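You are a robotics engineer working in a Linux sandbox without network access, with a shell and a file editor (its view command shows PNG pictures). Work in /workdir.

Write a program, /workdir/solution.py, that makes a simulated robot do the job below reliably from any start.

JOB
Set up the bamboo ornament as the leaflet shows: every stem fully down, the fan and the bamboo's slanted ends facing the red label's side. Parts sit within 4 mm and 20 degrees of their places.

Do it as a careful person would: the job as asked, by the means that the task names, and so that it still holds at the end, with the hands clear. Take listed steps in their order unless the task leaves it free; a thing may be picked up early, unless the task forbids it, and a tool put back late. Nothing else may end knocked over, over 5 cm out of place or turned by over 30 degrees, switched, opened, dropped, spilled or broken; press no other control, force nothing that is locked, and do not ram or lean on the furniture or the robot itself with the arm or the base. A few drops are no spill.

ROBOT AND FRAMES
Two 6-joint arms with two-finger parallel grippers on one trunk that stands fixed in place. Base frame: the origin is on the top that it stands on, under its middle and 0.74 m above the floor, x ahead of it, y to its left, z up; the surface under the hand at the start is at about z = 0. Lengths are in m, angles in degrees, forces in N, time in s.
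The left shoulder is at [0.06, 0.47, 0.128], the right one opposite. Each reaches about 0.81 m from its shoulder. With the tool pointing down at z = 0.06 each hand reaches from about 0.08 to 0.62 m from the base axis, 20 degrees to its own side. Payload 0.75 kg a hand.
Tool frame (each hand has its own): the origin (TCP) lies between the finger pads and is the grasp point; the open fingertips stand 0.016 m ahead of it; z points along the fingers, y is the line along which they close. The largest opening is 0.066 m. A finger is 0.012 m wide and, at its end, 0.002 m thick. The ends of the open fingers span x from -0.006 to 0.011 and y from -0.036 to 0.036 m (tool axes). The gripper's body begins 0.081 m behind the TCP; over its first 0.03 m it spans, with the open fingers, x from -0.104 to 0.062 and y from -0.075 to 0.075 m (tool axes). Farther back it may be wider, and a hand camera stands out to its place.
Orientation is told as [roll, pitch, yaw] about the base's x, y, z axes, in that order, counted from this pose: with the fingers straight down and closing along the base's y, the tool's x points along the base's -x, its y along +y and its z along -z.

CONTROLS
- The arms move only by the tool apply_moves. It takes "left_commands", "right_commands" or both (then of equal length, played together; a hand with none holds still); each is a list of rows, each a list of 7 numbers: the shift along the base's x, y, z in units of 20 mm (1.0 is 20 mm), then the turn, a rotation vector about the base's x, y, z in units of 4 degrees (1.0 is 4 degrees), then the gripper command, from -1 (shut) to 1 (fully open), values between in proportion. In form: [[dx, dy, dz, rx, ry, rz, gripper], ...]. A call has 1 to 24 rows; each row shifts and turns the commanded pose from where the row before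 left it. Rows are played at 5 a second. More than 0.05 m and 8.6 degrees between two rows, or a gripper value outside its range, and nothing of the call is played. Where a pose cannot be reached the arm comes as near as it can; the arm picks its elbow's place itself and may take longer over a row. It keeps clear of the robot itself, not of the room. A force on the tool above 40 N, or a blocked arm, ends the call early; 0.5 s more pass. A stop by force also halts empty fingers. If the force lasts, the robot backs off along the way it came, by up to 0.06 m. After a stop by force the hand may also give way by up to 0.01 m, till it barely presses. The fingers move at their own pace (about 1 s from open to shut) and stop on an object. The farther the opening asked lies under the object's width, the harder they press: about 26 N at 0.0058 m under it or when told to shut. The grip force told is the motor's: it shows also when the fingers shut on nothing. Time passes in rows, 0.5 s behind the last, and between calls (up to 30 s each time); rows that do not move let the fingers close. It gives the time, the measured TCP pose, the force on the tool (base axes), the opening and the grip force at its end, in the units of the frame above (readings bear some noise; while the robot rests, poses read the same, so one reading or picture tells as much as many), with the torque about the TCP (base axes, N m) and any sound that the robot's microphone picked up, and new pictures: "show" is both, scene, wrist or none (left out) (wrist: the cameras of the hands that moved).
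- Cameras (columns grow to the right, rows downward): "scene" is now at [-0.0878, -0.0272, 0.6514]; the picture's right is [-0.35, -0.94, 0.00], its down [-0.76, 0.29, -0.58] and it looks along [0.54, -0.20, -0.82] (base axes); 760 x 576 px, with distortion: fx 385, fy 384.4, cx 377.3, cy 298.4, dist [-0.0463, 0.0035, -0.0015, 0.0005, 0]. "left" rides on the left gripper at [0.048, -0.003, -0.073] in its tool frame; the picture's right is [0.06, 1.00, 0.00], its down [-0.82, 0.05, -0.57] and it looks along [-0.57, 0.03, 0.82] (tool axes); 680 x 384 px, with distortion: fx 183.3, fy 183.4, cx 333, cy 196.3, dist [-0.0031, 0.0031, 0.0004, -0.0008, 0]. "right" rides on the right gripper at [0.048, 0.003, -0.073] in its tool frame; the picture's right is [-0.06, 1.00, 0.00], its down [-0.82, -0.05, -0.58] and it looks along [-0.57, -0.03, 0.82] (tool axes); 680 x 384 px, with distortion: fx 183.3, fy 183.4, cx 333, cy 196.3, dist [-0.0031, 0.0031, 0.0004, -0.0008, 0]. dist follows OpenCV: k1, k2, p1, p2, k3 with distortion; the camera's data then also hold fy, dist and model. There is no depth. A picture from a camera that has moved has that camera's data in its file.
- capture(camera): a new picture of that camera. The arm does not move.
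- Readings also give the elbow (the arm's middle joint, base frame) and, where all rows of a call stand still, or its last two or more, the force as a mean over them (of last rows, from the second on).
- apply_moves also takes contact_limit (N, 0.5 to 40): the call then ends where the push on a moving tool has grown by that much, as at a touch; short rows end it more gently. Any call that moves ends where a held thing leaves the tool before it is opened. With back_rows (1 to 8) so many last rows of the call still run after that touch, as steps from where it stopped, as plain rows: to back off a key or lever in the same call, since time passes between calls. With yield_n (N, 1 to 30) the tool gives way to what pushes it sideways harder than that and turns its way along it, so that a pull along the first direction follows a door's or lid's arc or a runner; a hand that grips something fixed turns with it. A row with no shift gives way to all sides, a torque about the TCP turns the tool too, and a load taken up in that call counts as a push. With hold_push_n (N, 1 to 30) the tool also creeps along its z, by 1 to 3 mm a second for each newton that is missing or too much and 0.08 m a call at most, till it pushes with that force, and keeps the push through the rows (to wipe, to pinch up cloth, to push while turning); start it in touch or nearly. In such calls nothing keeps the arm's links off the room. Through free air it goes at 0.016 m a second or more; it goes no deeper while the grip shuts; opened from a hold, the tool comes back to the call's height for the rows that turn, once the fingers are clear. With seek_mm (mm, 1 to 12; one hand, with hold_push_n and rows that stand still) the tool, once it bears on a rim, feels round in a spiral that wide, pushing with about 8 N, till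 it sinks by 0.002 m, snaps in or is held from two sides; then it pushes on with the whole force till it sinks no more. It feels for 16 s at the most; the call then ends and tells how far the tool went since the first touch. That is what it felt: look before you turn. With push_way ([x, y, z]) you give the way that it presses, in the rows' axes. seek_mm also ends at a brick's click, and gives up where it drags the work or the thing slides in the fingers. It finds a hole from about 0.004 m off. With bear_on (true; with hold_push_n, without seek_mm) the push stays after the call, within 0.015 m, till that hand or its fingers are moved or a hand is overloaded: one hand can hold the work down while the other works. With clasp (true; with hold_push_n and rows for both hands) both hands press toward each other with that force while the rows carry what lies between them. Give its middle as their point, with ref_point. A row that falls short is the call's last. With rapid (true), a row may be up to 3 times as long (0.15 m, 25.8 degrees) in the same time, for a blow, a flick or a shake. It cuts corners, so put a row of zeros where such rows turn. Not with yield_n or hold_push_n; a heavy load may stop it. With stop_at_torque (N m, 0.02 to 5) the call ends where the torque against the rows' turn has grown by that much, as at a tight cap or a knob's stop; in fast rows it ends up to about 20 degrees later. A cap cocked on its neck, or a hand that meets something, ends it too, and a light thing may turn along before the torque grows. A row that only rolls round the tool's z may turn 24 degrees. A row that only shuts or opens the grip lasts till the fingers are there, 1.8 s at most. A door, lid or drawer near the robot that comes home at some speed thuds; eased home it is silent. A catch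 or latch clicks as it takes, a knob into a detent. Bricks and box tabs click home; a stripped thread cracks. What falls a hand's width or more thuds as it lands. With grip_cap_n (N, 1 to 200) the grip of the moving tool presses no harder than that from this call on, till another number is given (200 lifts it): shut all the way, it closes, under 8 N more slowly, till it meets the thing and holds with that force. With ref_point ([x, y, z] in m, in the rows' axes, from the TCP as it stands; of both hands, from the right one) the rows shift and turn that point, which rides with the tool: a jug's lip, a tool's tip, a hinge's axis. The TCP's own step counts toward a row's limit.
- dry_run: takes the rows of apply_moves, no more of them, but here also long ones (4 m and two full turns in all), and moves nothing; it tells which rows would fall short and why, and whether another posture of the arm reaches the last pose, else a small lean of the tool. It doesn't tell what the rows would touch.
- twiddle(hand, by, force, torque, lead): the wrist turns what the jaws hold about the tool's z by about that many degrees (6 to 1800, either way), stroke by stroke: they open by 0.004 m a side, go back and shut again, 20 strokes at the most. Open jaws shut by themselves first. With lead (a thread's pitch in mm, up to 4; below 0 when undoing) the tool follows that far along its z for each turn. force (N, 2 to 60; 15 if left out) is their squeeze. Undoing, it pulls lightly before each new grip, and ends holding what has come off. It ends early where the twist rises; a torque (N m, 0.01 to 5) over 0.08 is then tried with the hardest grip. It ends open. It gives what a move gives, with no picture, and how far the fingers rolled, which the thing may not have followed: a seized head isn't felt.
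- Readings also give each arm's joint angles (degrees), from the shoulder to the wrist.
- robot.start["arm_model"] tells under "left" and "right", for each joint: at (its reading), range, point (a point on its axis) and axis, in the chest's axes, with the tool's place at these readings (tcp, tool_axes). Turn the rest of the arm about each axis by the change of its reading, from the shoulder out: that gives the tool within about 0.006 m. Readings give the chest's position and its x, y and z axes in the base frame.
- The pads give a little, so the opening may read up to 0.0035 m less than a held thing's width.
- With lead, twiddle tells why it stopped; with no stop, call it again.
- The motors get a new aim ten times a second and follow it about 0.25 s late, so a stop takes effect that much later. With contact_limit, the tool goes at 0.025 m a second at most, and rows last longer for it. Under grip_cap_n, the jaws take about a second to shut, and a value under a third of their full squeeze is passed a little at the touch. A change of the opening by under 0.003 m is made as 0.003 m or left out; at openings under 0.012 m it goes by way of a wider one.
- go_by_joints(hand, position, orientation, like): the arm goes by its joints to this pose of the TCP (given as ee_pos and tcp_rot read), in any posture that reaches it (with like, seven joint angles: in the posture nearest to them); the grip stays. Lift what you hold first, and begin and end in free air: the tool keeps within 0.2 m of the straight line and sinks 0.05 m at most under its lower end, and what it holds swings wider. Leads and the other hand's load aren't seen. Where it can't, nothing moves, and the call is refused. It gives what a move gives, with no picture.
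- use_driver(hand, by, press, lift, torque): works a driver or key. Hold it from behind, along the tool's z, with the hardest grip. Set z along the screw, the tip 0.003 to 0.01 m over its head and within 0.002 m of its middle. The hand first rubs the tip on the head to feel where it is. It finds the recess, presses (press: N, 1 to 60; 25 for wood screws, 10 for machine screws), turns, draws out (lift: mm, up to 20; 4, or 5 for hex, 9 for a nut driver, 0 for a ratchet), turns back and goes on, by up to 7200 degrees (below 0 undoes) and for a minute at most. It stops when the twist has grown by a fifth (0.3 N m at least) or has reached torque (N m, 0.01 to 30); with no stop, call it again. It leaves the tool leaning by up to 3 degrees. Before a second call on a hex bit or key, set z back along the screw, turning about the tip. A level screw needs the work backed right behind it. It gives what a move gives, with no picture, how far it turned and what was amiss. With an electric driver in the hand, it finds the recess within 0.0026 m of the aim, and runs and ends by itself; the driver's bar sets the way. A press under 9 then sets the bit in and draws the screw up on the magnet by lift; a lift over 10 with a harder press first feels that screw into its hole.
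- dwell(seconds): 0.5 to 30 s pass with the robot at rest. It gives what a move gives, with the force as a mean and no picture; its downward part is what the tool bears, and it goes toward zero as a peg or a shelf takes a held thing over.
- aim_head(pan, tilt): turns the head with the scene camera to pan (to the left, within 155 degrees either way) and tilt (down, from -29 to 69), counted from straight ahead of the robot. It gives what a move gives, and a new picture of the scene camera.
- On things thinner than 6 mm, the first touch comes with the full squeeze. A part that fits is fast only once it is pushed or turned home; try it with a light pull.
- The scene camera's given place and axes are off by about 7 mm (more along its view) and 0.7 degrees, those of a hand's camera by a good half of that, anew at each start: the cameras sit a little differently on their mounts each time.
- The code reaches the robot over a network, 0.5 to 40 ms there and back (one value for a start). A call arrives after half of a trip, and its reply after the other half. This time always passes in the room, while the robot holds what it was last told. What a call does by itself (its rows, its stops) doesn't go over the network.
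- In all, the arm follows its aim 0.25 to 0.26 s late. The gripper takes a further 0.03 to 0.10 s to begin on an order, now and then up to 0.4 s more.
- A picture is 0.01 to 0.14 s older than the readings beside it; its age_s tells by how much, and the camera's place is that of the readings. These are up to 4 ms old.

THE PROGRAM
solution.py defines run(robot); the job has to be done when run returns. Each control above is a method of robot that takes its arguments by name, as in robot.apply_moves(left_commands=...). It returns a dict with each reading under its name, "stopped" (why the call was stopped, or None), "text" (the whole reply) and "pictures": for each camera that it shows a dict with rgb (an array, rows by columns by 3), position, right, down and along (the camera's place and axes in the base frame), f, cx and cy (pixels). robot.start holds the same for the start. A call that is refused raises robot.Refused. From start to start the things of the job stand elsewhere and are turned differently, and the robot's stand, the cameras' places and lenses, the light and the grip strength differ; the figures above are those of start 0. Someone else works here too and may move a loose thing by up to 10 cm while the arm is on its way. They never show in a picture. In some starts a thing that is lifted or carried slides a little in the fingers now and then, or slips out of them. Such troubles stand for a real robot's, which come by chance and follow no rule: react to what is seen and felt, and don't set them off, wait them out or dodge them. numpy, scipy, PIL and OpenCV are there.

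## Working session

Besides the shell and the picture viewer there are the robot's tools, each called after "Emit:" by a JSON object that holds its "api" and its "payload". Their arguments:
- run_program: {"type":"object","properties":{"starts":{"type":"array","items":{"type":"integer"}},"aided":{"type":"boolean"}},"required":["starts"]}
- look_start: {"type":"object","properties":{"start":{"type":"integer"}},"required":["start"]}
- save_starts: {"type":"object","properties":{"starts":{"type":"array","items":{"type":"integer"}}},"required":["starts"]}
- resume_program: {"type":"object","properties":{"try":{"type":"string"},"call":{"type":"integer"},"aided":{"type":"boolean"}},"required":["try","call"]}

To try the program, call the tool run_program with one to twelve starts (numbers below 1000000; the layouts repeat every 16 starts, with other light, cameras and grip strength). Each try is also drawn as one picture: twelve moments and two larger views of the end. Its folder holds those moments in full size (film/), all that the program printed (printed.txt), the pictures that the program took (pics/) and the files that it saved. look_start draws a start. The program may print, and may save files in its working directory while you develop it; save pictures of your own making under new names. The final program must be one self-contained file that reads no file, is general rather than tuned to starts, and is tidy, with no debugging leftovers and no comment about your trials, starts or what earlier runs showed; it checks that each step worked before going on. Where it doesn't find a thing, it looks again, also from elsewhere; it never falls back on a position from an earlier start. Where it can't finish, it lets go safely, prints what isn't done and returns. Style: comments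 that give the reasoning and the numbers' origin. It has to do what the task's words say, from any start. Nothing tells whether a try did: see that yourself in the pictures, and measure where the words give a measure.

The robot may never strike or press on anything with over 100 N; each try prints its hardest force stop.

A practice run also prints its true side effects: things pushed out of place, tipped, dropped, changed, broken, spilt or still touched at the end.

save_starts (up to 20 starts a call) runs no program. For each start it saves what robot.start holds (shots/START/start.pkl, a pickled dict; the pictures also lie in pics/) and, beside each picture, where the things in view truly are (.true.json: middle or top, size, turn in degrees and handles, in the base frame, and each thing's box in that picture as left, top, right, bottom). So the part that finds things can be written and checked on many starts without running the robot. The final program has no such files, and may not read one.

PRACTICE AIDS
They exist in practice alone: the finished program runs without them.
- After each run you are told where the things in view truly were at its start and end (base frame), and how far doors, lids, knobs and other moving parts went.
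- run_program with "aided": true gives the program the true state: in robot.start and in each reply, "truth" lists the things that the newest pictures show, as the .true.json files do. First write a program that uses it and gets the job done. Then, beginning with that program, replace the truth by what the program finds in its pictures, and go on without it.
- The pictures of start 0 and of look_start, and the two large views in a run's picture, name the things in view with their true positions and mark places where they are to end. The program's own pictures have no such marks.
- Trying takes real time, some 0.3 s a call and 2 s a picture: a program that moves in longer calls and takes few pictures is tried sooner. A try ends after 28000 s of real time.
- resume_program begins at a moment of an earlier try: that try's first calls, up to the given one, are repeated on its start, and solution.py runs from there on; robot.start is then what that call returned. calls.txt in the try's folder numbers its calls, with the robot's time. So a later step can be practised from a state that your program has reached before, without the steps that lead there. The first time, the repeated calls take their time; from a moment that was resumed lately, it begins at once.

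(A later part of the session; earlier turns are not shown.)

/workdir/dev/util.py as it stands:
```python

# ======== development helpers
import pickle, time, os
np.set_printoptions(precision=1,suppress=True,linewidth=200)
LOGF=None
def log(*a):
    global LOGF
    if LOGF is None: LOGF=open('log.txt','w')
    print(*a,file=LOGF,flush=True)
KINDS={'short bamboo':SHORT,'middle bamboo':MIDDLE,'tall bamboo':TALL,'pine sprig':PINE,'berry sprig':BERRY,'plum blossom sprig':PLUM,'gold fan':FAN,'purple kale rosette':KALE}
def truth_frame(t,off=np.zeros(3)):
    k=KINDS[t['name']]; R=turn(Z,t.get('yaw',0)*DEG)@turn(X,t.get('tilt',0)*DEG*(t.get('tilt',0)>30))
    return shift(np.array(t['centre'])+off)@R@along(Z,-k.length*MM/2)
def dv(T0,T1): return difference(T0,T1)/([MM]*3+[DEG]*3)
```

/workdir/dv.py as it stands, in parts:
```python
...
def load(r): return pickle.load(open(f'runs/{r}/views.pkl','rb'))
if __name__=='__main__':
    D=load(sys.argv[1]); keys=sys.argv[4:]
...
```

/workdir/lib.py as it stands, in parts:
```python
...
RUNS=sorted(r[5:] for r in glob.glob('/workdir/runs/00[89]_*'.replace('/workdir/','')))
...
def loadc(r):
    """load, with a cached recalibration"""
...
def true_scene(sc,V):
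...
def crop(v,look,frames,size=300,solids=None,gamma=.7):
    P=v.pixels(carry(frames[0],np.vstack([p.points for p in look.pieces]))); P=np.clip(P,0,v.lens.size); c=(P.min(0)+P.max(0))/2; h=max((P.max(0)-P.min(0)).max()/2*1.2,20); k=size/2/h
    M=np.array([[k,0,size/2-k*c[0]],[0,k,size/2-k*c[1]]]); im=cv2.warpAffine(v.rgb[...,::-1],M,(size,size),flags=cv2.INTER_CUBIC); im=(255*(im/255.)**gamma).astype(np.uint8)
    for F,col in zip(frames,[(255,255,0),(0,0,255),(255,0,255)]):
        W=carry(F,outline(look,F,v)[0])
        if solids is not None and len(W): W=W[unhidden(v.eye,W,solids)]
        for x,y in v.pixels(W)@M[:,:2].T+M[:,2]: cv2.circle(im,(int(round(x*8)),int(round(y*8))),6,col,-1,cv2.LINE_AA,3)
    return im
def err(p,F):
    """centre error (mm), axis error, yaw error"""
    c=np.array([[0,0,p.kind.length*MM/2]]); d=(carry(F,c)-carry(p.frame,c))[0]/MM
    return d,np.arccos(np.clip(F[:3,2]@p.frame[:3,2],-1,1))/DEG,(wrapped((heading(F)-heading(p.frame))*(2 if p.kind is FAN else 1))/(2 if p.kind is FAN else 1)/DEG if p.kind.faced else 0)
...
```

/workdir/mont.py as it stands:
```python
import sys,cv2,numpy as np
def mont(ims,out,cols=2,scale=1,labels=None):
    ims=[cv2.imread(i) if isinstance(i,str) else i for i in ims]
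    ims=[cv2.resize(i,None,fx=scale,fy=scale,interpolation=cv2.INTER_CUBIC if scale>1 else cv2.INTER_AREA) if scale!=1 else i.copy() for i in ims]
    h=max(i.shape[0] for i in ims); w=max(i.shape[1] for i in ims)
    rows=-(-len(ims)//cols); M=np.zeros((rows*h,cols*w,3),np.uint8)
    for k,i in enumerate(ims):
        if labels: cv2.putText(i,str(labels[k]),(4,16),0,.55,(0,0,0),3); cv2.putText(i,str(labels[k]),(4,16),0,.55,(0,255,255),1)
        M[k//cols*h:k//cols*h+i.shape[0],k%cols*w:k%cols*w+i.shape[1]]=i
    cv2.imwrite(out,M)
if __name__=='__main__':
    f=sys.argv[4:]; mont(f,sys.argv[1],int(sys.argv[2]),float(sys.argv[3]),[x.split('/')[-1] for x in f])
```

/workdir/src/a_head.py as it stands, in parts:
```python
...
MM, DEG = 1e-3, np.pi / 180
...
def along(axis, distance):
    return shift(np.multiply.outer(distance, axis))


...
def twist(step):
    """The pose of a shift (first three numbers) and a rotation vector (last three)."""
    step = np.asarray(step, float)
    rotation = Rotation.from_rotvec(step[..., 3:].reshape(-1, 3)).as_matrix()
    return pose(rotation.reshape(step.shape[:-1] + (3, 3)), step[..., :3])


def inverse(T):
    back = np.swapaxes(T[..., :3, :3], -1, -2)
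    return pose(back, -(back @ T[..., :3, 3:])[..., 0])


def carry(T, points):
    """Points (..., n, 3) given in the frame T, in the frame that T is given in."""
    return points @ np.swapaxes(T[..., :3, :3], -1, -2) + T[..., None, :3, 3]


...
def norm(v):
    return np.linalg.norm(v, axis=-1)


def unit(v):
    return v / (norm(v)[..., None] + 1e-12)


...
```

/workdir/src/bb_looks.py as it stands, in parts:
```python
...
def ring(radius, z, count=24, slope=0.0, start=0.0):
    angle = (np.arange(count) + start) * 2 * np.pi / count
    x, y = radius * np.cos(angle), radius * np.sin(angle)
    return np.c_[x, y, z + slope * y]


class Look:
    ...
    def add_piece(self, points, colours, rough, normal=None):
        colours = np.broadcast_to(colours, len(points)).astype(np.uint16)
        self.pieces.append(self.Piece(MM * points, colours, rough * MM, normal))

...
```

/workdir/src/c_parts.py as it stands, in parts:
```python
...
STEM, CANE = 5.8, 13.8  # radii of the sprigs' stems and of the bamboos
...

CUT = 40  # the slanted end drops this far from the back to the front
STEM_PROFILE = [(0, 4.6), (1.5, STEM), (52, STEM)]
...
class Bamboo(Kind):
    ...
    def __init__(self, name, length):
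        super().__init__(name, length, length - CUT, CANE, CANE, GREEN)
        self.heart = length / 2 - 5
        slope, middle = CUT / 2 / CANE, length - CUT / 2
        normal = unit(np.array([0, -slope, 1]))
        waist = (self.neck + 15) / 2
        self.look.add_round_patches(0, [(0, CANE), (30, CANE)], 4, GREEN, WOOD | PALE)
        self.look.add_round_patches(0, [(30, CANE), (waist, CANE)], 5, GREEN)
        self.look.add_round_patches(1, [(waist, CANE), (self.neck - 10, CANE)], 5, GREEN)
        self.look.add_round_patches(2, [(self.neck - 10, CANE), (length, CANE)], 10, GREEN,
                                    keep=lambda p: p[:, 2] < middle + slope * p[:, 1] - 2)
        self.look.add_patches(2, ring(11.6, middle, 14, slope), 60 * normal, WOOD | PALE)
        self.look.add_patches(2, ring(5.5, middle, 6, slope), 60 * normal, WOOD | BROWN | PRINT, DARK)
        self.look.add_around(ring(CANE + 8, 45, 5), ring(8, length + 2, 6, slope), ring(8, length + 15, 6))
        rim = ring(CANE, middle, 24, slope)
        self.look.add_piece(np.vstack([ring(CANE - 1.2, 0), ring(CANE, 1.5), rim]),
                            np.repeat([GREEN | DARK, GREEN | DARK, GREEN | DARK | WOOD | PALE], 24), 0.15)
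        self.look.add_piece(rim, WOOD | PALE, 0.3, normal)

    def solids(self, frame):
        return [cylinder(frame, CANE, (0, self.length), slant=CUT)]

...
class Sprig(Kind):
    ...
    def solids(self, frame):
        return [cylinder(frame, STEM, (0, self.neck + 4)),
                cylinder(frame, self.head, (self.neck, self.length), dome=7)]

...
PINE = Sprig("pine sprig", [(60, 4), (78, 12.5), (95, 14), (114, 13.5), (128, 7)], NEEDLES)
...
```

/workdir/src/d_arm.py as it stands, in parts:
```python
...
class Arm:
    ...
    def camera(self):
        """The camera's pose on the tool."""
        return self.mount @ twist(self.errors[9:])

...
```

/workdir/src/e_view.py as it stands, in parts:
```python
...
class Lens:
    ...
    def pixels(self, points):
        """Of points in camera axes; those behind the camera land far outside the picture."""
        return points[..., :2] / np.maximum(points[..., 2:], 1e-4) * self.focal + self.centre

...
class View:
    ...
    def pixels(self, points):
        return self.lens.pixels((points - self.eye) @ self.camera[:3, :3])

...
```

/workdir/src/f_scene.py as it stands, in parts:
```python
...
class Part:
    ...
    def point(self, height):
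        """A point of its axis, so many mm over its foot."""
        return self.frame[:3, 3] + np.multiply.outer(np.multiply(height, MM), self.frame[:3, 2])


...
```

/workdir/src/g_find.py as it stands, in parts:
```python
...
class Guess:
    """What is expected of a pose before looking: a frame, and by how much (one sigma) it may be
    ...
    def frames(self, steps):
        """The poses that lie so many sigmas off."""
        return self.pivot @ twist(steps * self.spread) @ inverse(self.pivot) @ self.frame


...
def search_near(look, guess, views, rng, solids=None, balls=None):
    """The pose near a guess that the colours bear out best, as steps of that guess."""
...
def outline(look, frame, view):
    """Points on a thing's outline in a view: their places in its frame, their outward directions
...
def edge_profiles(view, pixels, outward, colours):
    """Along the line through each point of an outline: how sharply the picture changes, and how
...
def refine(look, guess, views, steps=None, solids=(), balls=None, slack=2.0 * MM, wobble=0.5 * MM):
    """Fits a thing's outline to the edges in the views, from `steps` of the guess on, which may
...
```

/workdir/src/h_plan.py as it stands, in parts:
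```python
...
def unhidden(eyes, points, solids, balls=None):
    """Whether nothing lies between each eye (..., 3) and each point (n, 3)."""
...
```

View /workdir/v/m.png

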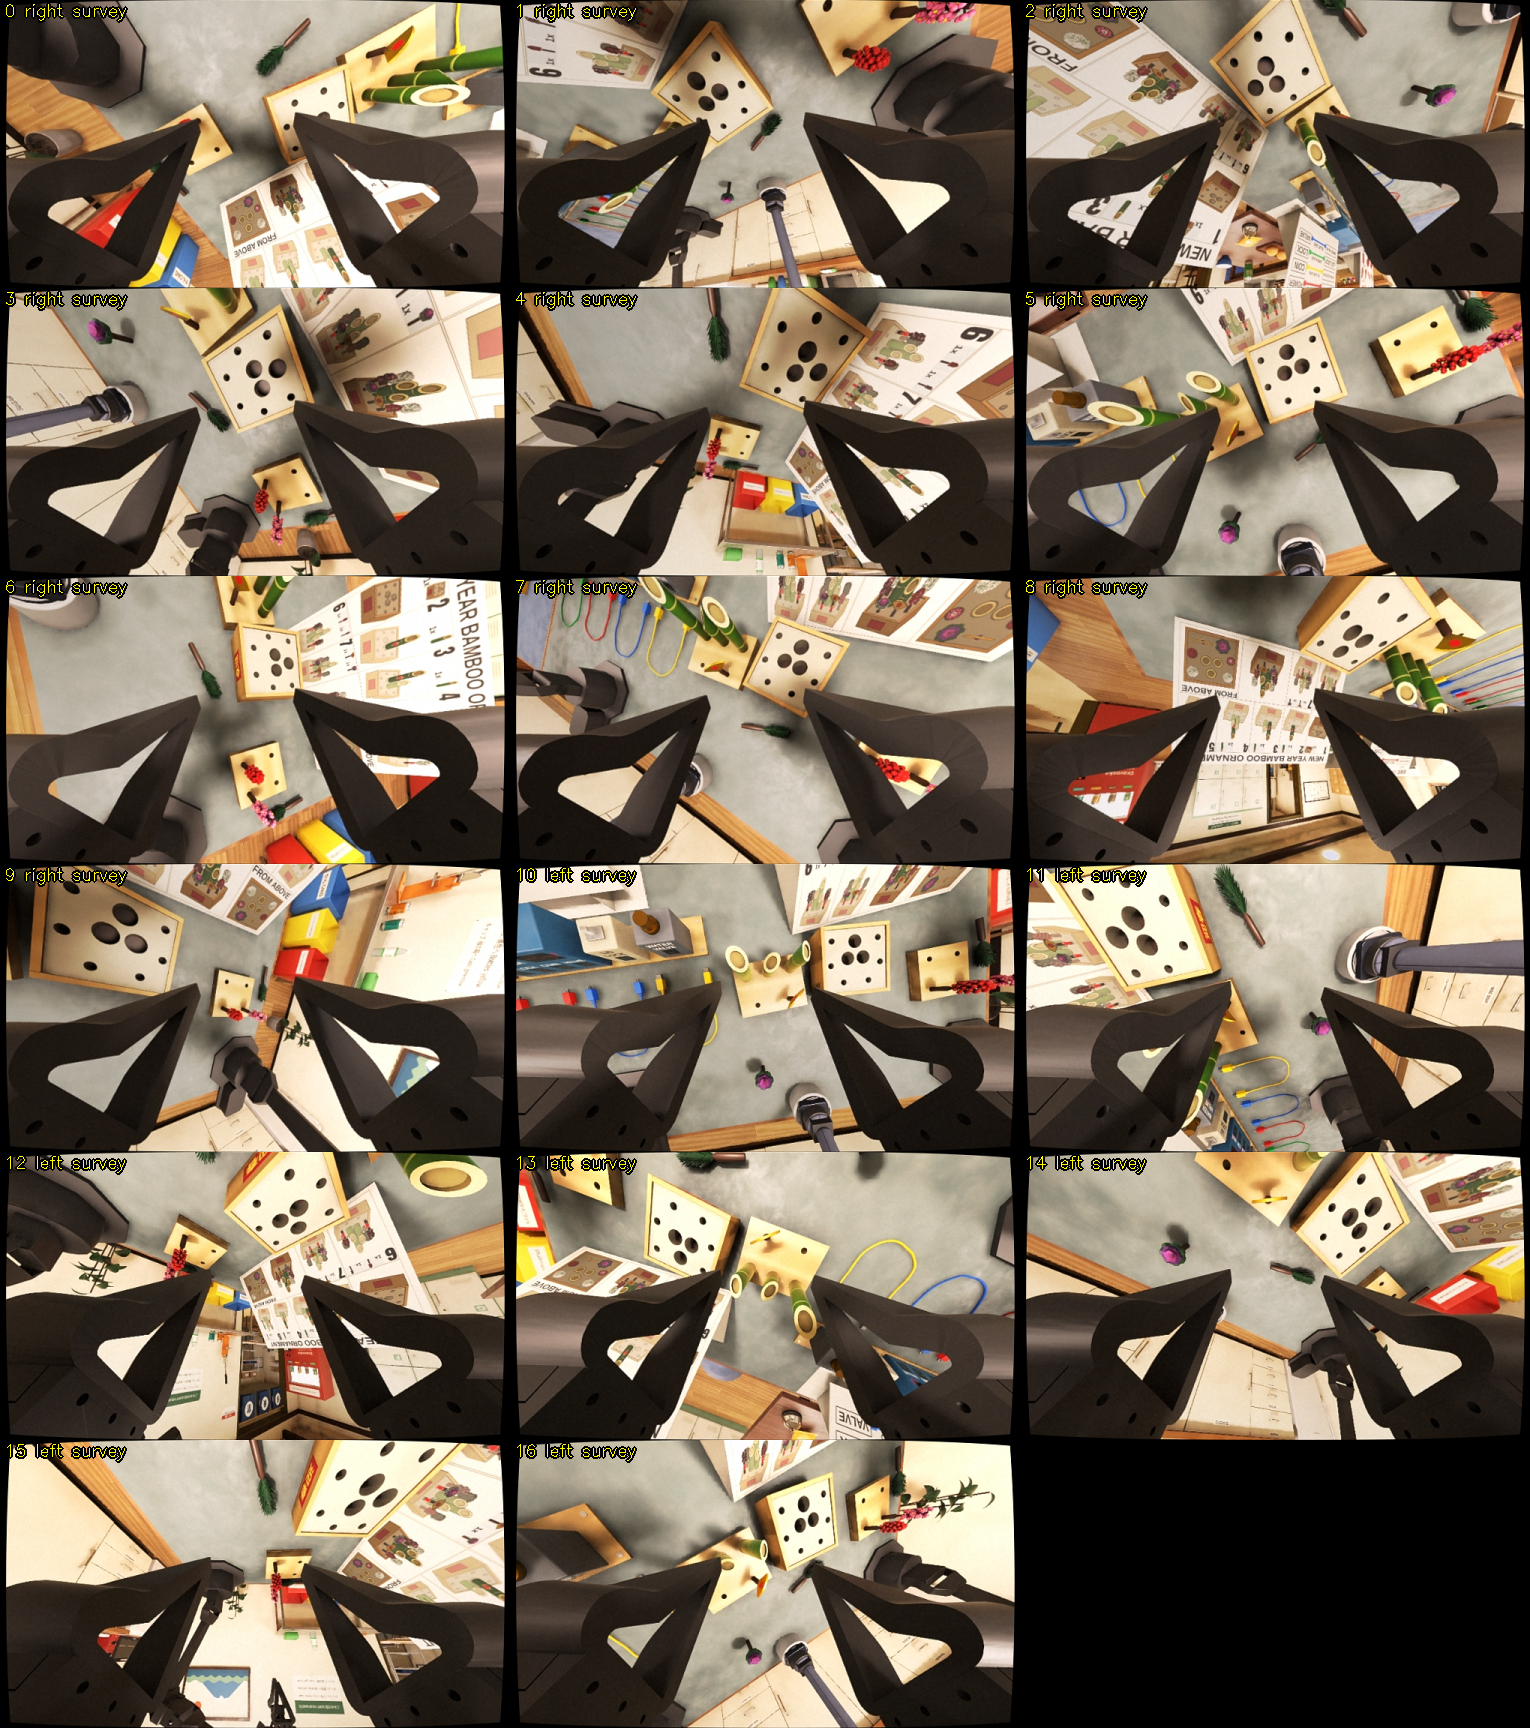

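```bash
cd /workdir; cat > t17.py <<'EOF'
# local search + edge fit on close-ups, from perturbed truth
from lib import *
rng=np.random.default_rng(0); E={}; ims=[]
for r in (RUNS if len(sys.argv)<2 else [x for x in RUNS if x[-2:] in sys.argv]):
    sc,arms,V=loadc(r); true_scene(sc,V); o=[]
    C=[v for v in V if v.tag.startswith('close')]
    for p in sc.parts:
        vs=[v for v in C if v.tag=='close '+p.kind.name]
        vs=sorted(vs,key=lambda v:norm(v.eye-p.point(60)))[:2] if p.kind is PINE else vs
        if len(vs)<2: continue
        t0=time.time(); piv=p.frame@along(Z,p.kind.heart*MM)
        F0=piv@twist(rng.normal(0,1,6)*np.r_[[3*MM]*3,4*DEG,4*DEG,12*DEG])@inverse(piv)@p.frame
        g=Guess(F0,F0@along(Z,p.kind.heart*MM),5,(7,7,25 if p.kind.faced else 0.01)); so=sc.solids(p,table=False)
        s=search_near(p.kind.look,g,vs,rng,so); t1=time.time(); f=refine(p.kind.look,g,vs,s,so); t2=time.time()
        d0,a0,y0=err(p,g.frames(s)); d,a,y=err(p,f.frame)
        E.setdefault(p.kind.name,[]).append((*d,a,y,norm(d0),a0,y0,f.support))
        o.append('%s %.0f/%.0f>%.1f/%.0f/%.0f [%.2f]'%(p.kind.name[:4],norm(d0),a0,norm(d),a,y,f.support))
        ims+=[crop(v,p.kind.look,[f.frame],250,so) for v in vs]
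    print(r[-2:],'; '.join(o),'%.2f %.2f'%(t1-t0,t2-t1))
for k,e in E.items(): e=np.array(e); print(k,'median',np.median(e,0),'mad',1.48*np.median(np.abs(e-np.median(e,0)),0))
mont(ims[:36],'v/m.png',6,1)
EOF
python t17.py
```

```text
32 shor 2/4>1.0/1/1 [0.85]; midd 3/2>1.5/0/-1 [0.71]; tall 4/3>0.8/0/-2 [0.71]; pine 8/7>10.1/10/0 [0.16]; pine 1/2>0.7/0/0 [0.92]; plum 2/2>1.1/0/0 [0.81]; berr 3/5>4.0/0/0 [0.94]; kale 5/6>2.9/1/0 [0.96]; gold 2/4>0.9/2/7 [0.69] 0.02 0.02
33 shor 9/8>6.7/7/24 [0.40]; midd 4/6>4.9/7/-2 [0.53]; tall 2/1>0.9/0/-2 [0.66]; pine 3/1>2.1/0/0 [0.79]; pine 2/1>3.3/0/0 [0.74]; plum 9/14>6.5/13/0 [0.79]; berr 3/5>1.4/6/0 [0.96]; kale 2/5>1.0/0/0 [0.97]; gold 1/1>1.8/1/4 [0.84] 0.01 0.02
34 midd 4/3>4.8/1/-20 [0.66]; tall 3/4>1.0/1/-8 [0.52]; pine 1/1>0.7/1/0 [0.90]; pine 3/3>1.8/0/0 [0.81]; plum 3/1>3.0/0/0 [0.85]; berr 2/1>3.4/0/0 [0.98]; kale 3/3>1.3/0/0 [0.98]; gold 1/3>1.0/1/-3 [0.61] 0.01 0.02
35 shor 2/4>3.2/6/-13 [0.61]; midd 2/2>1.6/0/-5 [0.59]; tall 6/4>5.0/1/-19 [0.46]; pine 1/3>1.6/0/0 [0.74]; pine 3/3>2.3/1/0 [0.85]; plum 4/2>2.4/0/0 [0.85]; berr 3/2>2.6/0/0 [0.97]; kale 3/1>1.8/0/0 [1.00]; gold 2/2>1.6/0/-1 [0.87] 0.01 0.02
36 shor 3/4>1.1/0/1 [0.66]; midd 3/4>1.9/3/1 [0.62]; tall 2/1>2.0/0/-1 [0.68]; pine 14/14>9.1/8/0 [0.98]; pine 8/6>1.8/0/0 [0.86]; plum 3/1>2.3/1/0 [0.88]; berr 7/3>2.8/1/0 [0.90]; kale 2/2>2.5/0/0 [0.99]; gold 1/2>0.3/2/-5 [0.73] 0.01 0.02
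37 shor 3/1>2.6/1/1 [0.80]; midd 5/5>2.7/0/-11 [0.63]; tall 3/3>1.8/0/-2 [0.78]; pine 3/3>1.3/0/0 [0.80]; pine 29/10>28.0/4/0 [0.39]; plum 3/3>4.8/0/0 [0.79]; berr 3/1>4.4/1/0 [0.95]; kale 28/18>27.9/19/0 [0.25]; gold 2/4>1.8/0/-9 [0.69] 0.01 0.02
38 shor 2/3>1.1/1/0 [0.66]; midd 2/4>0.8/1/-3 [0.65]; tall 2/1>1.8/0/-1 [0.63]; pine 5/2>4.7/4/0 [0.79]; pine 1/4>0.7/0/0 [0.83]; plum 4/6>0.8/1/0 [0.81]; berr 2/1>3.4/0/0 [0.94]; kale 3/2>1.7/0/0 [0.99] 0.02 0.03
39 shor 5/5>3.6/1/-10 [0.66]; tall 3/2>3.4/0/6 [0.65]; pine 2/4>0.3/0/0 [0.83]; pine 2/2>0.7/0/0 [0.83]; plum 2/3>1.3/0/0 [0.79]; berr 6/1>2.9/3/0 [0.95]; kale 12/22>10.9/25/0 [0.47]; gold 3/2>3.2/2/-6 [0.79] 0.01 0.02
40 shor 4/3>2.8/2/1 [0.72]; midd 3/1>2.9/1/-7 [0.72]; tall 6/4>3.0/2/-1 [0.68]; pine 2/1>1.2/0/0 [0.78]; pine 2/4>0.9/1/0 [0.81]; plum 2/3>2.3/1/0 [0.88]; berr 3/1>3.9/0/0 [0.95]; kale 3/4>2.4/0/0 [0.98]; gold 3/4>2.9/1/-0 [0.79] 0.03 0.04
41 shor 4/3>2.6/2/3 [0.41]; midd 1/0>2.7/0/-2 [0.61]; tall 5/3>4.2/1/2 [0.54]; pine 1/2>1.1/1/0 [0.89]; pine 4/2>4.1/1/0 [0.91]; plum 3/2>2.8/0/0 [0.84]; berr 3/3>4.9/0/0 [0.96]; kale 4/2>3.1/0/0 [0.98]; gold 4/2>3.4/1/7 [0.73] 0.02 0.02
42 shor 8/4>3.2/1/0 [0.70]; midd 3/0>2.1/0/-1 [0.75]; tall 6/4>4.0/1/-3 [0.65]; pine 2/1>1.4/0/0 [0.86]; pine 4/8>1.5/1/0 [0.67]; plum 4/12>2.5/2/0 [0.85]; berr 2/2>1.5/1/0 [0.86]; kale 5/4>4.2/0/0 [1.00]; gold 3/3>2.2/0/-2 [0.88] 0.02 0.03
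43 shor 8/3>6.4/0/5 [0.43]; midd 5/3>1.4/0/2 [0.76]; tall 5/1>5.0/1/12 [0.66]; pine 6/3>4.2/2/0 [0.75]; pine 1/1>1.4/0/0 [0.84]; plum 2/4>0.6/1/0 [0.80]; berr 3/3>3.2/0/0 [0.93]; kale 14/8>13.5/2/0 [0.38]; gold 1/5>2.3/2/5 [0.81] 0.02 0.02
44 shor 3/2>1.5/1/2 [0.63]; midd 6/2>6.2/0/-30 [0.66]; tall 3/2>5.5/0/-19 [0.57]; pine 10/6>4.0/2/0 [0.81]; pine 3/2>2.3/1/0 [0.89]; plum 4/0>1.3/0/0 [0.83]; berr 4/0>3.6/0/0 [0.95]; kale 3/4>2.1/0/0 [1.00]; gold 2/2>1.8/1/0 [0.74] 0.02 0.02
45 shor 5/3>0.7/1/0 [0.58]; midd 4/0>2.9/1/-2 [0.72]; tall 3/2>1.8/0/-2 [0.65]; pine 3/6>0.8/0/0 [0.88]; pine 2/3>0.2/1/0 [0.87]; plum 2/1>0.8/0/0 [0.88]; berr 2/2>2.2/1/0 [0.94]; kale 4/3>3.1/1/0 [0.98]; gold 4/2>3.0/0/1 [0.80] 0.02 0.02
46 shor 3/2>0.8/0/0 [0.65]; midd 2/3>2.8/1/15 [0.57]; tall 3/2>1.4/0/1 [0.50]; pine 2/4>1.0/3/0 [0.61]; pine 2/1>1.2/1/0 [0.83]; plum 2/2>1.5/0/0 [0.87]; berr 2/3>4.2/0/0 [0.96]; kale 2/3>1.5/0/0 [0.96]; gold 1/1>0.7/0/0 [0.87] 0.02 0.02
47 shor 2/6>1.4/0/2 [0.59]; midd 2/4>1.4/0/-4 [0.86]; tall 3/3>6.8/0/-32 [0.63]; pine 1/1>0.7/1/0 [0.85]; pine 3/5>1.0/1/0 [0.86]; plum 6/6>1.5/0/0 [0.84]; berr 4/1>2.8/0/0 [0.96]; kale 3/2>1.0/1/0 [1.00]; gold 3/3>1.4/0/-1 [0.84] 0.02 0.02
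short bamboo median [ 0.5  0.3 -0.5  0.9  0.8  2.9  3.5  5.6  0.7] mad [ 1.9  1.   1.1  0.7  1.2  1.5  1.  13.1  0.1]
middle bamboo median [ 0.8  0.  -0.2  0.4 -2.5  3.   2.9  1.   0.7] mad [1.  0.6 1.6 0.5 4.1 1.6 1.7 9.4 0.1]
tall bamboo median [ 0.7 -0.  -0.2  0.4 -1.8  3.2  2.5 -8.   0.6] mad [ 2.6  1.   1.2  0.3  2.8  1.2  1.3 20.5  0. ]
pine sprig median [-0.   0.1 -0.3  0.7  0.   2.5  2.9  0.   0.8] mad [1.5 0.9 0.9 0.6 0.  1.5 2.1 0.  0.1]
plum blossom sprig median [ 0.3  0.2 -1.2  0.4  0.   2.9  2.7  0.   0.8] mad [1.3 0.6 0.8 0.3 0.  1.4 2.  0.  0. ]
berry sprig median [-0.1 -0.4 -3.   0.4  0.   3.1  1.7  0.   1. ] mad [1.5 0.5 1.1 0.2 0.  0.9 1.6 0.  0. ]
kale rosette median [ 0.9 -0.1  1.1  0.4  0.   3.3  3.4  0.   1. ] mad [2.5 1.4 0.9 0.4 0.  1.4 2.1 0.  0. ]
gold fan median [ 0.7  0.4  0.2  0.6 -0.2  2.   2.4 -2.5  0.8] mad [1.5 0.6 1.3 0.7 4.3 1.1 1.6 5.2 0.1]
```

View /workdir/v/m.png

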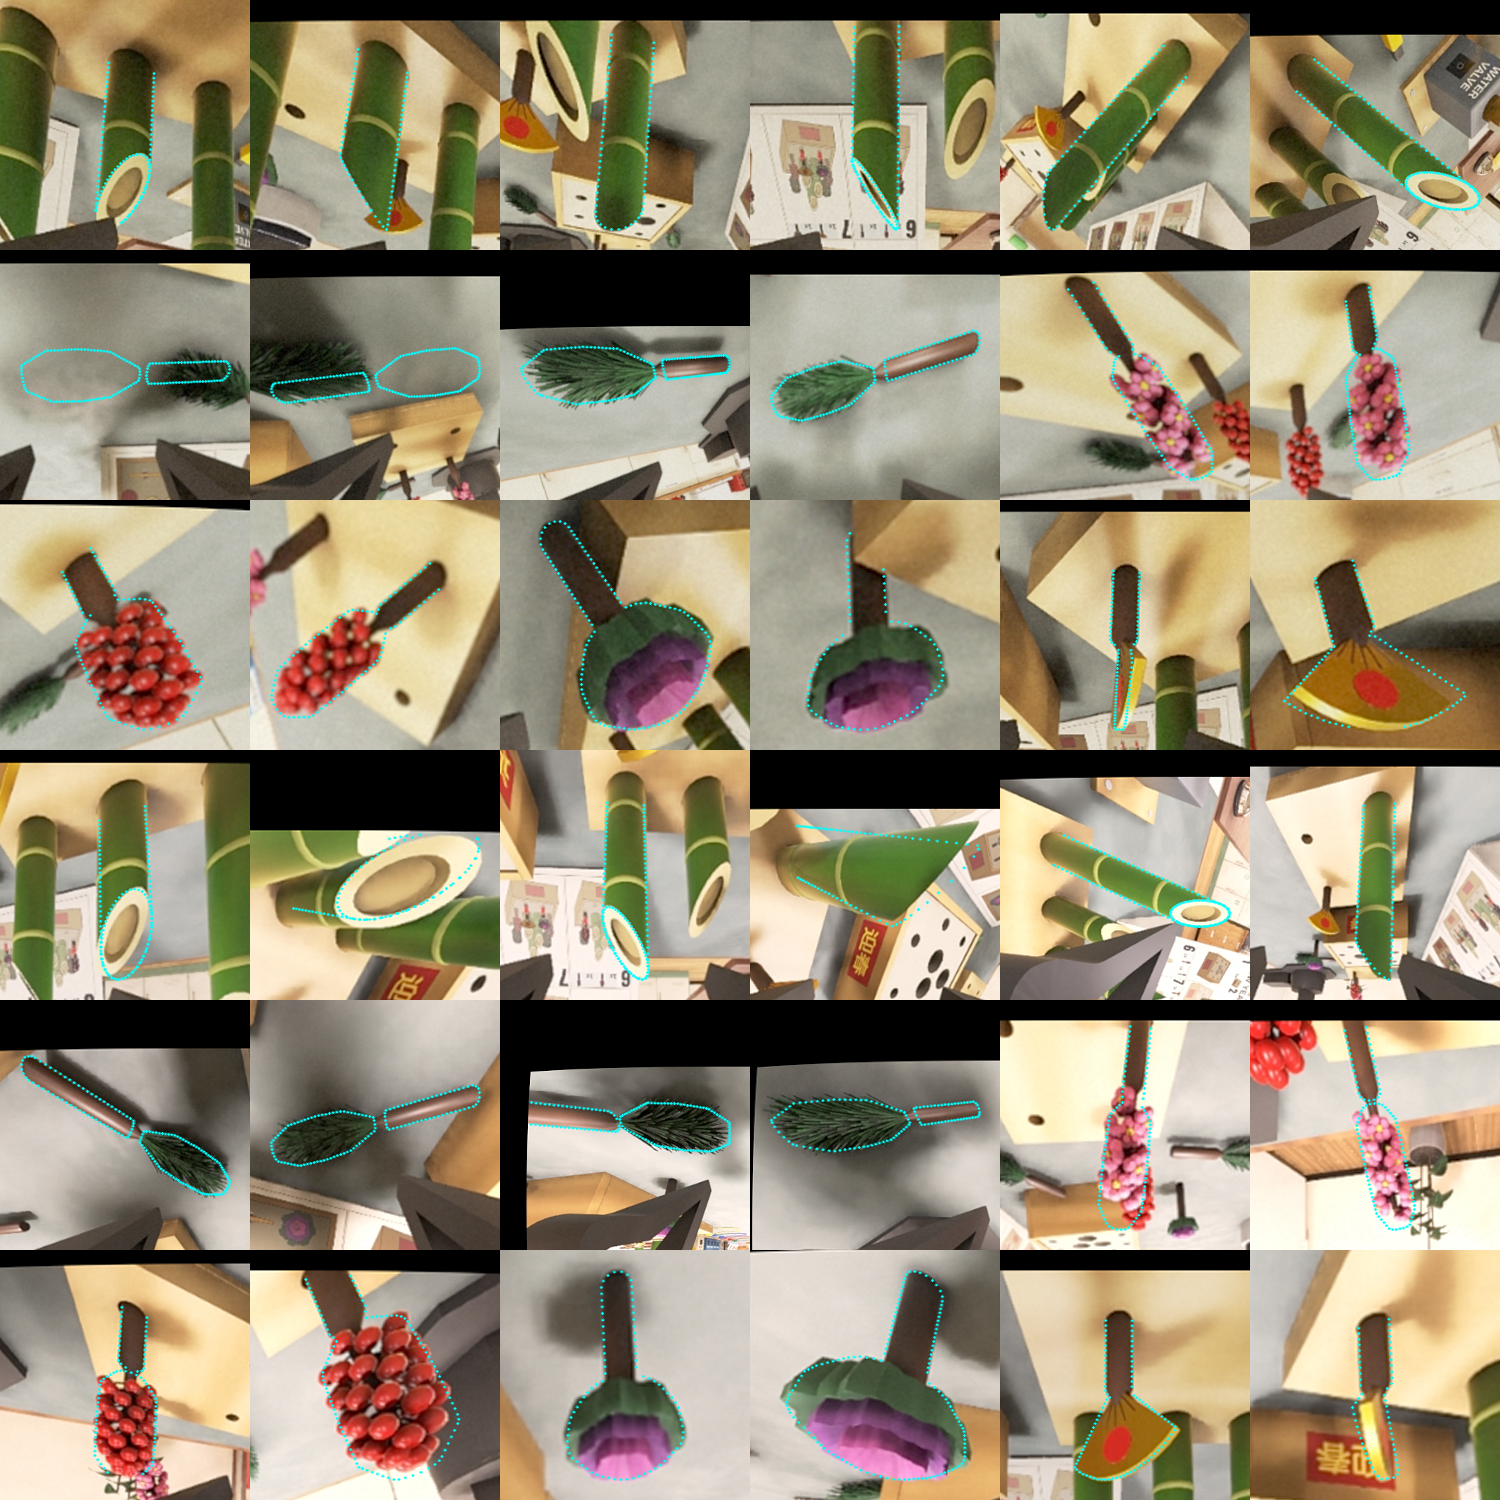

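```bash
cd /workdir; cat > t18.py <<'EOF'
from lib import *
rng=np.random.default_rng(0); ims=[]
def diag(v,look,F,so,size=380):
    P=v.pixels(carry(F,np.vstack([p.points for p in look.pieces]))); P=np.clip(P,0,v.lens.size); c=(P.min(0)+P.max(0))/2; h=max((P.max(0)-P.min(0)).max()/2*1.15,20); k=size/2/h
    M=np.array([[k,0,size/2-k*c[0]],[0,k,size/2-k*c[1]]]); im=cv2.warpAffine(v.rgb[...,::-1],M,(size,size),flags=cv2.INTER_CUBIC); im=(255*(im/255.)**.7).astype(np.uint8)
    pts,out,col,rough=outline(look,F,v); W=carry(F,pts); f=unhidden(v.eye,W,so); px=v.pixels(W)[f]; ch,li=edge_profiles(v,px,out[f],col[f])
    pk=(li*np.exp(-.5*(ACROSS/2)**2)).argmax(1); l=li[np.arange(len(pk)),pk]
    for p,o,a,x in zip(px,out[f],ACROSS[pk],l):
        q=(p+o*a*(x>0))@M[:,:2].T+M[:,2]; cv2.circle(im,(int(q[0]*8),int(q[1]*8)),10,(0,0,255) if x<.12 else (255,0,255) if abs(a)>1 else (255,255,0),-1,cv2.LINE_AA,3)
    return im
if __name__=='__main__':
  for r in [x for x in RUNS if x[-2:] in sys.argv]:
    sc,arms,V=loadc(r); true_scene(sc,V)
    for p in sc.parts:
        if p.kind.name.split()[0] not in sys.argv: continue
        vs=[v for v in V if v.tag=='close '+p.kind.name]; so=sc.solids(p,table=False)
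        if len(vs)<2: continue
        g=Guess(p.frame,p.frame@along(Z,p.kind.heart*MM),5,(7,7,25 if p.kind.faced else 0.01)); f=refine(p.kind.look,g,vs,None,so); print(err(p,f.frame),f.support)
        ims+=[diag(v,p.kind.look,f.frame,so) for v in vs]
  mont(ims,'v/m.png',4,1)
EOF
python t18.py 34 44 47 tall middle
```

```text
(array([-0.3,  0.3, -1.4]), np.float64(0.5735821952846006), np.float64(-2.685472886776959)) 0.8169014084507042
(array([ 0.4, -0.7, -0.7]), np.float64(0.9764126494859764), np.float64(-1.4661647087826237)) 0.6547619047619048
(array([0.5, 0.4, 1. ]), np.float64(0.27374265346075444), np.float64(0.9206858105281327)) 0.7916666666666666
(array([ 0.2,  0.6, -0.5]), np.float64(0.41887279239275643), np.float64(0.27694917094845806)) 0.6596638655462185
(array([ 0.3,  0.2, -1.2]), np.float64(0.08678043310464677), np.float64(-3.653212746400314)) 0.8556149732620321
(array([-0. , -0. , -1.5]), np.float64(0.1455882203312132), np.float64(-2.4901343845880346)) 0.7313432835820896
```

View /workdir/v/m.png

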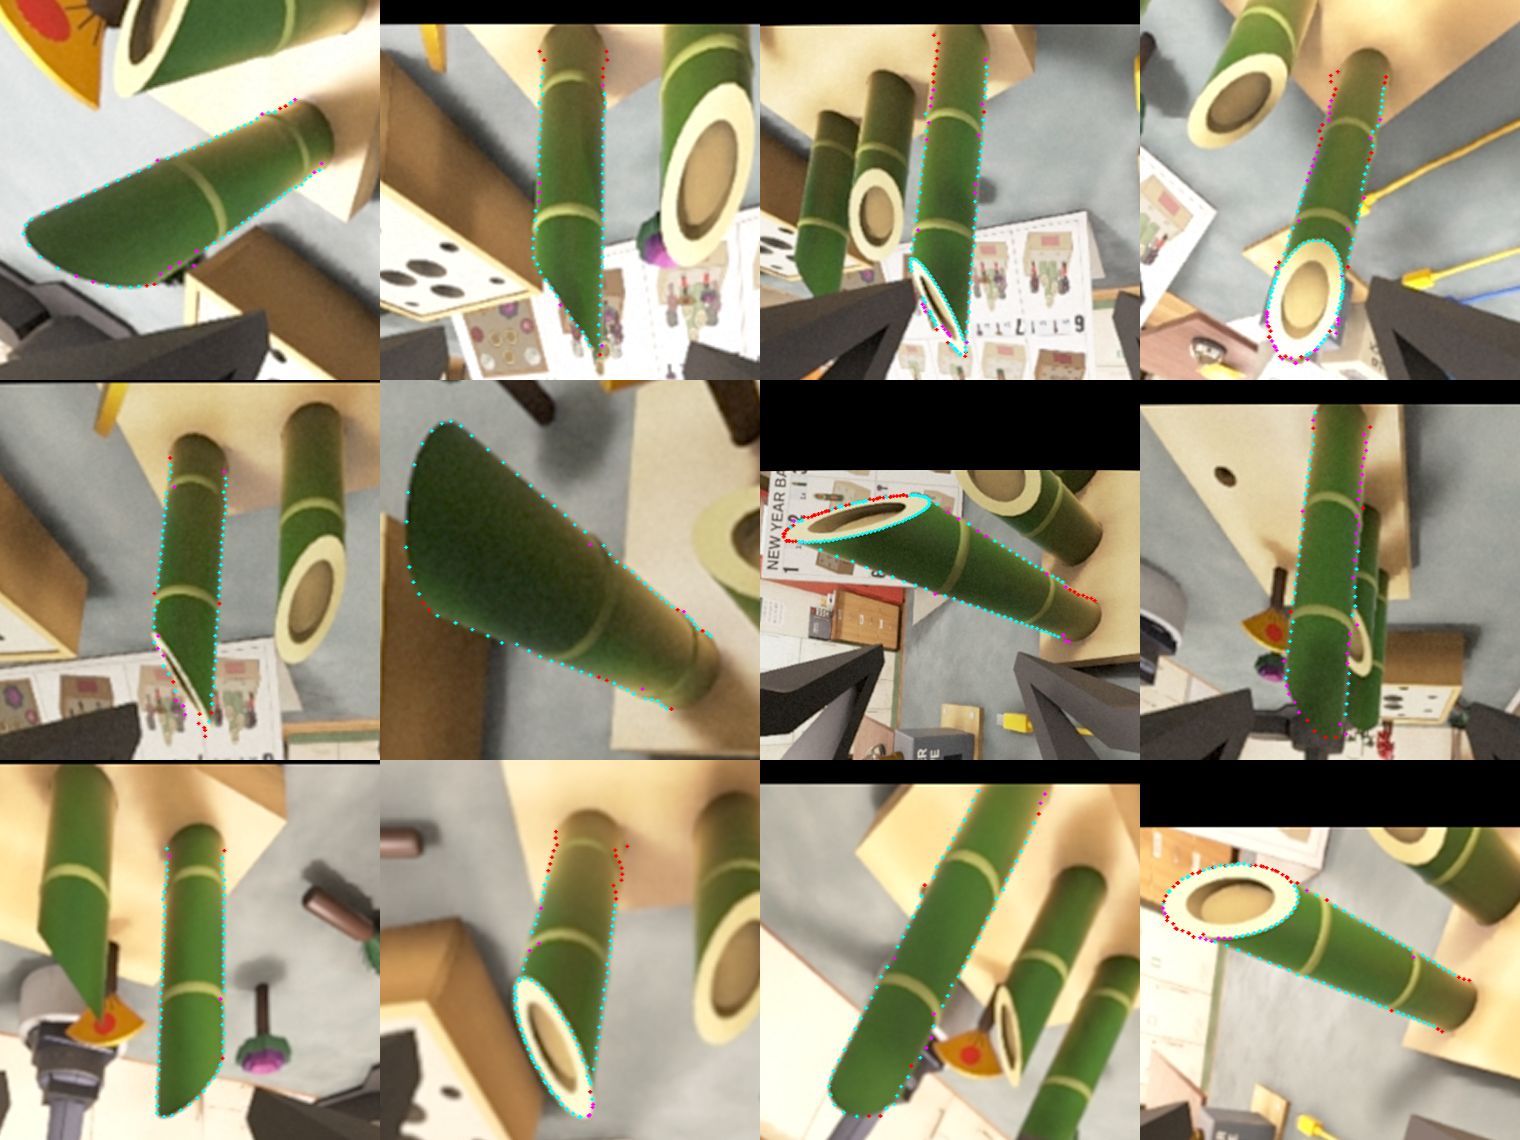

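```bash
cd /workdir; python - <<'EOF'
import re
p='src/c_parts.py'; s=open(p).read()
s=s.replace("""                            np.repeat([GREEN | DARK, GREEN | DARK, GREEN | DARK | WOOD | PALE], 24), 0.15)
        self.look.add_piece(rim, WOOD | PALE, 0.3, normal)
""","""                            np.repeat([skin, skin, skin | WOOD | PALE], 24), 0.15)
        self.look.add_piece(rim, WOOD | PALE, 0.3, normal)
        self.look.add_piece(ring(BORE, middle, 24, slope), 0, 0.2, normal)
""")
s=s.replace("""        rim = ring(CANE, middle, 24, slope)
""","""        rim, skin = ring(CANE, middle, 24, slope), GREEN | DARK | BROWN  # it mirrors the wood
""")
s=s.replace("CUT = 40  # the slanted end drops this far from the back to the front","CUT, BORE = 40, 8.6  # the slanted end's drop from back to front, and the radius of its hollow")
open(p,'w').write(s)
EOF
cat > t19.py <<'EOF'
# residuals per piece and height, with z held at the truth
from lib import *
R={}
for r in RUNS:
    sc,arms,V=loadc(r); true_scene(sc,V)
    for p in sc.parts:
        vs=[v for v in V if v.tag=='close '+p.kind.name]; so=sc.solids(p,table=False)
        vs=sorted(vs,key=lambda v:norm(v.eye-p.point(60)))[:2]
        if len(vs)<2: continue
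        L=p.kind.look
        g=Guess(p.frame,p.frame@along(Z,p.kind.heart*MM),(4,4,4 if p.kind is PINE else .3),(3,3,10 if p.kind.faced else 0.01)); f=refine(L,g,vs,None,so)
        if f.support<.6: continue
        for v in vs:
            pts,out,col,rough=outline(L,f.frame,v); W=carry(f.frame,pts); k=unhidden(v.eye,W,so); pts,out,col,rough,W=pts[k],out[k],col[k],rough[k],W[k]
            if not len(W): continue
            px=v.pixels(W); mag=norm(v.pixels(W+MM*unit(np.cross(W-v.eye,out[:,::-1]*[1,-1]@v.camera[:3,:2].T)))-px)
            ch,li=edge_profiles(v,px,out,col); pk=(li*np.exp(-.5*(ACROSS/(1+mag*(1+rough/MM))[:,None])**2)).argmax(1); l=li[np.arange(len(pk)),pk]
            for a,b,c,d,e in zip(pts/MM,ACROSS[pk]/mag,l,rough/MM,col):
                if c>.15:
                    n=p.kind.name; z=a[2]
                    if p.kind.stem==p.kind.head: n='bamboo'; z=z-p.kind.length; z=max(z,-60)
                    R.setdefault((n,round(d,2),int(e==0)),{}).setdefault(int(z//6*6),[]).append(b)
for k in sorted(R): print(k,' '.join('%d:%.1f(%.1f)'%(z,np.median(x),1.48*np.median(np.abs(x-np.median(x)))) for z,x in sorted(R[k].items()) if len(x)>15))
EOF
python t19.py
```

```text
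('bamboo', np.float64(0.15), 0) -60:-0.4(0.6) -54:0.0(0.5) -48:0.0(0.5) -42:0.0(0.6) -36:0.0(0.6) -30:0.0(0.6) -24:0.0(0.6) -18:0.0(0.6) -12:0.0(0.6) -6:0.2(0.8)
('bamboo', np.float64(0.2), 1) -36:0.8(0.6) -30:0.3(0.5) -24:0.3(0.6) -18:0.3(0.5) -12:0.7(0.6)
('bamboo', np.float64(0.3), 0) -42:0.3(0.5) -36:0.2(0.3) -30:0.0(0.6) -24:0.0(0.6) -18:0.2(0.8) -12:0.2(0.7) -6:0.4(0.6)
('berry sprig', np.float64(0.15), 0) 18:0.5(0.4) 24:0.0(0.0) 30:0.0(0.0) 36:0.0(0.0) 42:0.0(0.0) 48:-0.2(0.4)
('berry sprig', np.float64(1.8), 0) 60:-1.1(2.7) 66:0.4(1.2) 72:0.3(0.9) 78:0.0(1.0) 84:0.0(0.8) 90:0.0(1.0) 96:0.0(1.0) 102:-1.7(1.5) 108:-3.0(0.9) 114:-2.8(0.9)
('gold fan', np.float64(0.15), 0) 18:0.3(0.5) 24:0.0(0.4) 30:0.0(0.4) 36:0.0(0.4) 42:0.0(0.5) 48:0.0(0.5)
('gold fan', np.float64(0.6), 0) 54:-1.4(0.7) 60:-0.9(0.5) 66:-0.5(0.5) 72:-0.3(0.4) 78:-0.5(1.1) 84:-1.7(1.3)
('kale rosette', np.float64(0.15), 0) 0:0.0(0.4) 6:0.0(0.4) 12:0.0(0.3) 18:0.0(0.3) 24:0.0(0.3) 30:0.0(0.3) 36:0.0(0.0)
('kale rosette', np.float64(1.2), 0) 48:-0.4(1.1) 54:0.4(0.6) 60:1.0(0.7) 66:1.0(1.1) 72:1.1(0.6)
('pine sprig', np.float64(0.15), 0) 0:0.0(0.3) 6:0.0(0.3) 12:0.0(0.3) 18:0.0(0.0) 24:0.0(0.0) 30:0.0(0.0) 36:0.0(0.0) 42:0.0(0.0) 48:0.0(0.5)
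('pine sprig', np.float64(1.8), 0) 60:0.0(0.8) 66:0.3(1.4) 72:0.6(1.5) 78:0.3(1.7) 84:-0.4(1.6) 90:-0.3(1.4) 96:-0.5(1.8) 102:-0.3(1.5) 108:-0.4(1.8) 114:0.4(1.8) 120:-2.4(2.2) 126:-3.9(1.4)
('plum blossom sprig', np.float64(0.15), 0) 18:0.4(0.5) 24:0.0(0.0) 30:0.0(0.4) 36:0.0(0.3) 42:0.0(0.3) 48:-0.3(0.5)
('plum blossom sprig', np.float64(1.8), 0) 60:-2.2(2.9) 66:-1.1(2.4) 72:-0.8(2.0) 78:-1.1(1.7) 84:-1.3(2.0) 90:-0.7(1.6) 96:-0.8(1.8) 102:-0.9(1.8) 108:-1.0(2.0) 114:-0.4(1.6) 120:-2.0(2.2)
```

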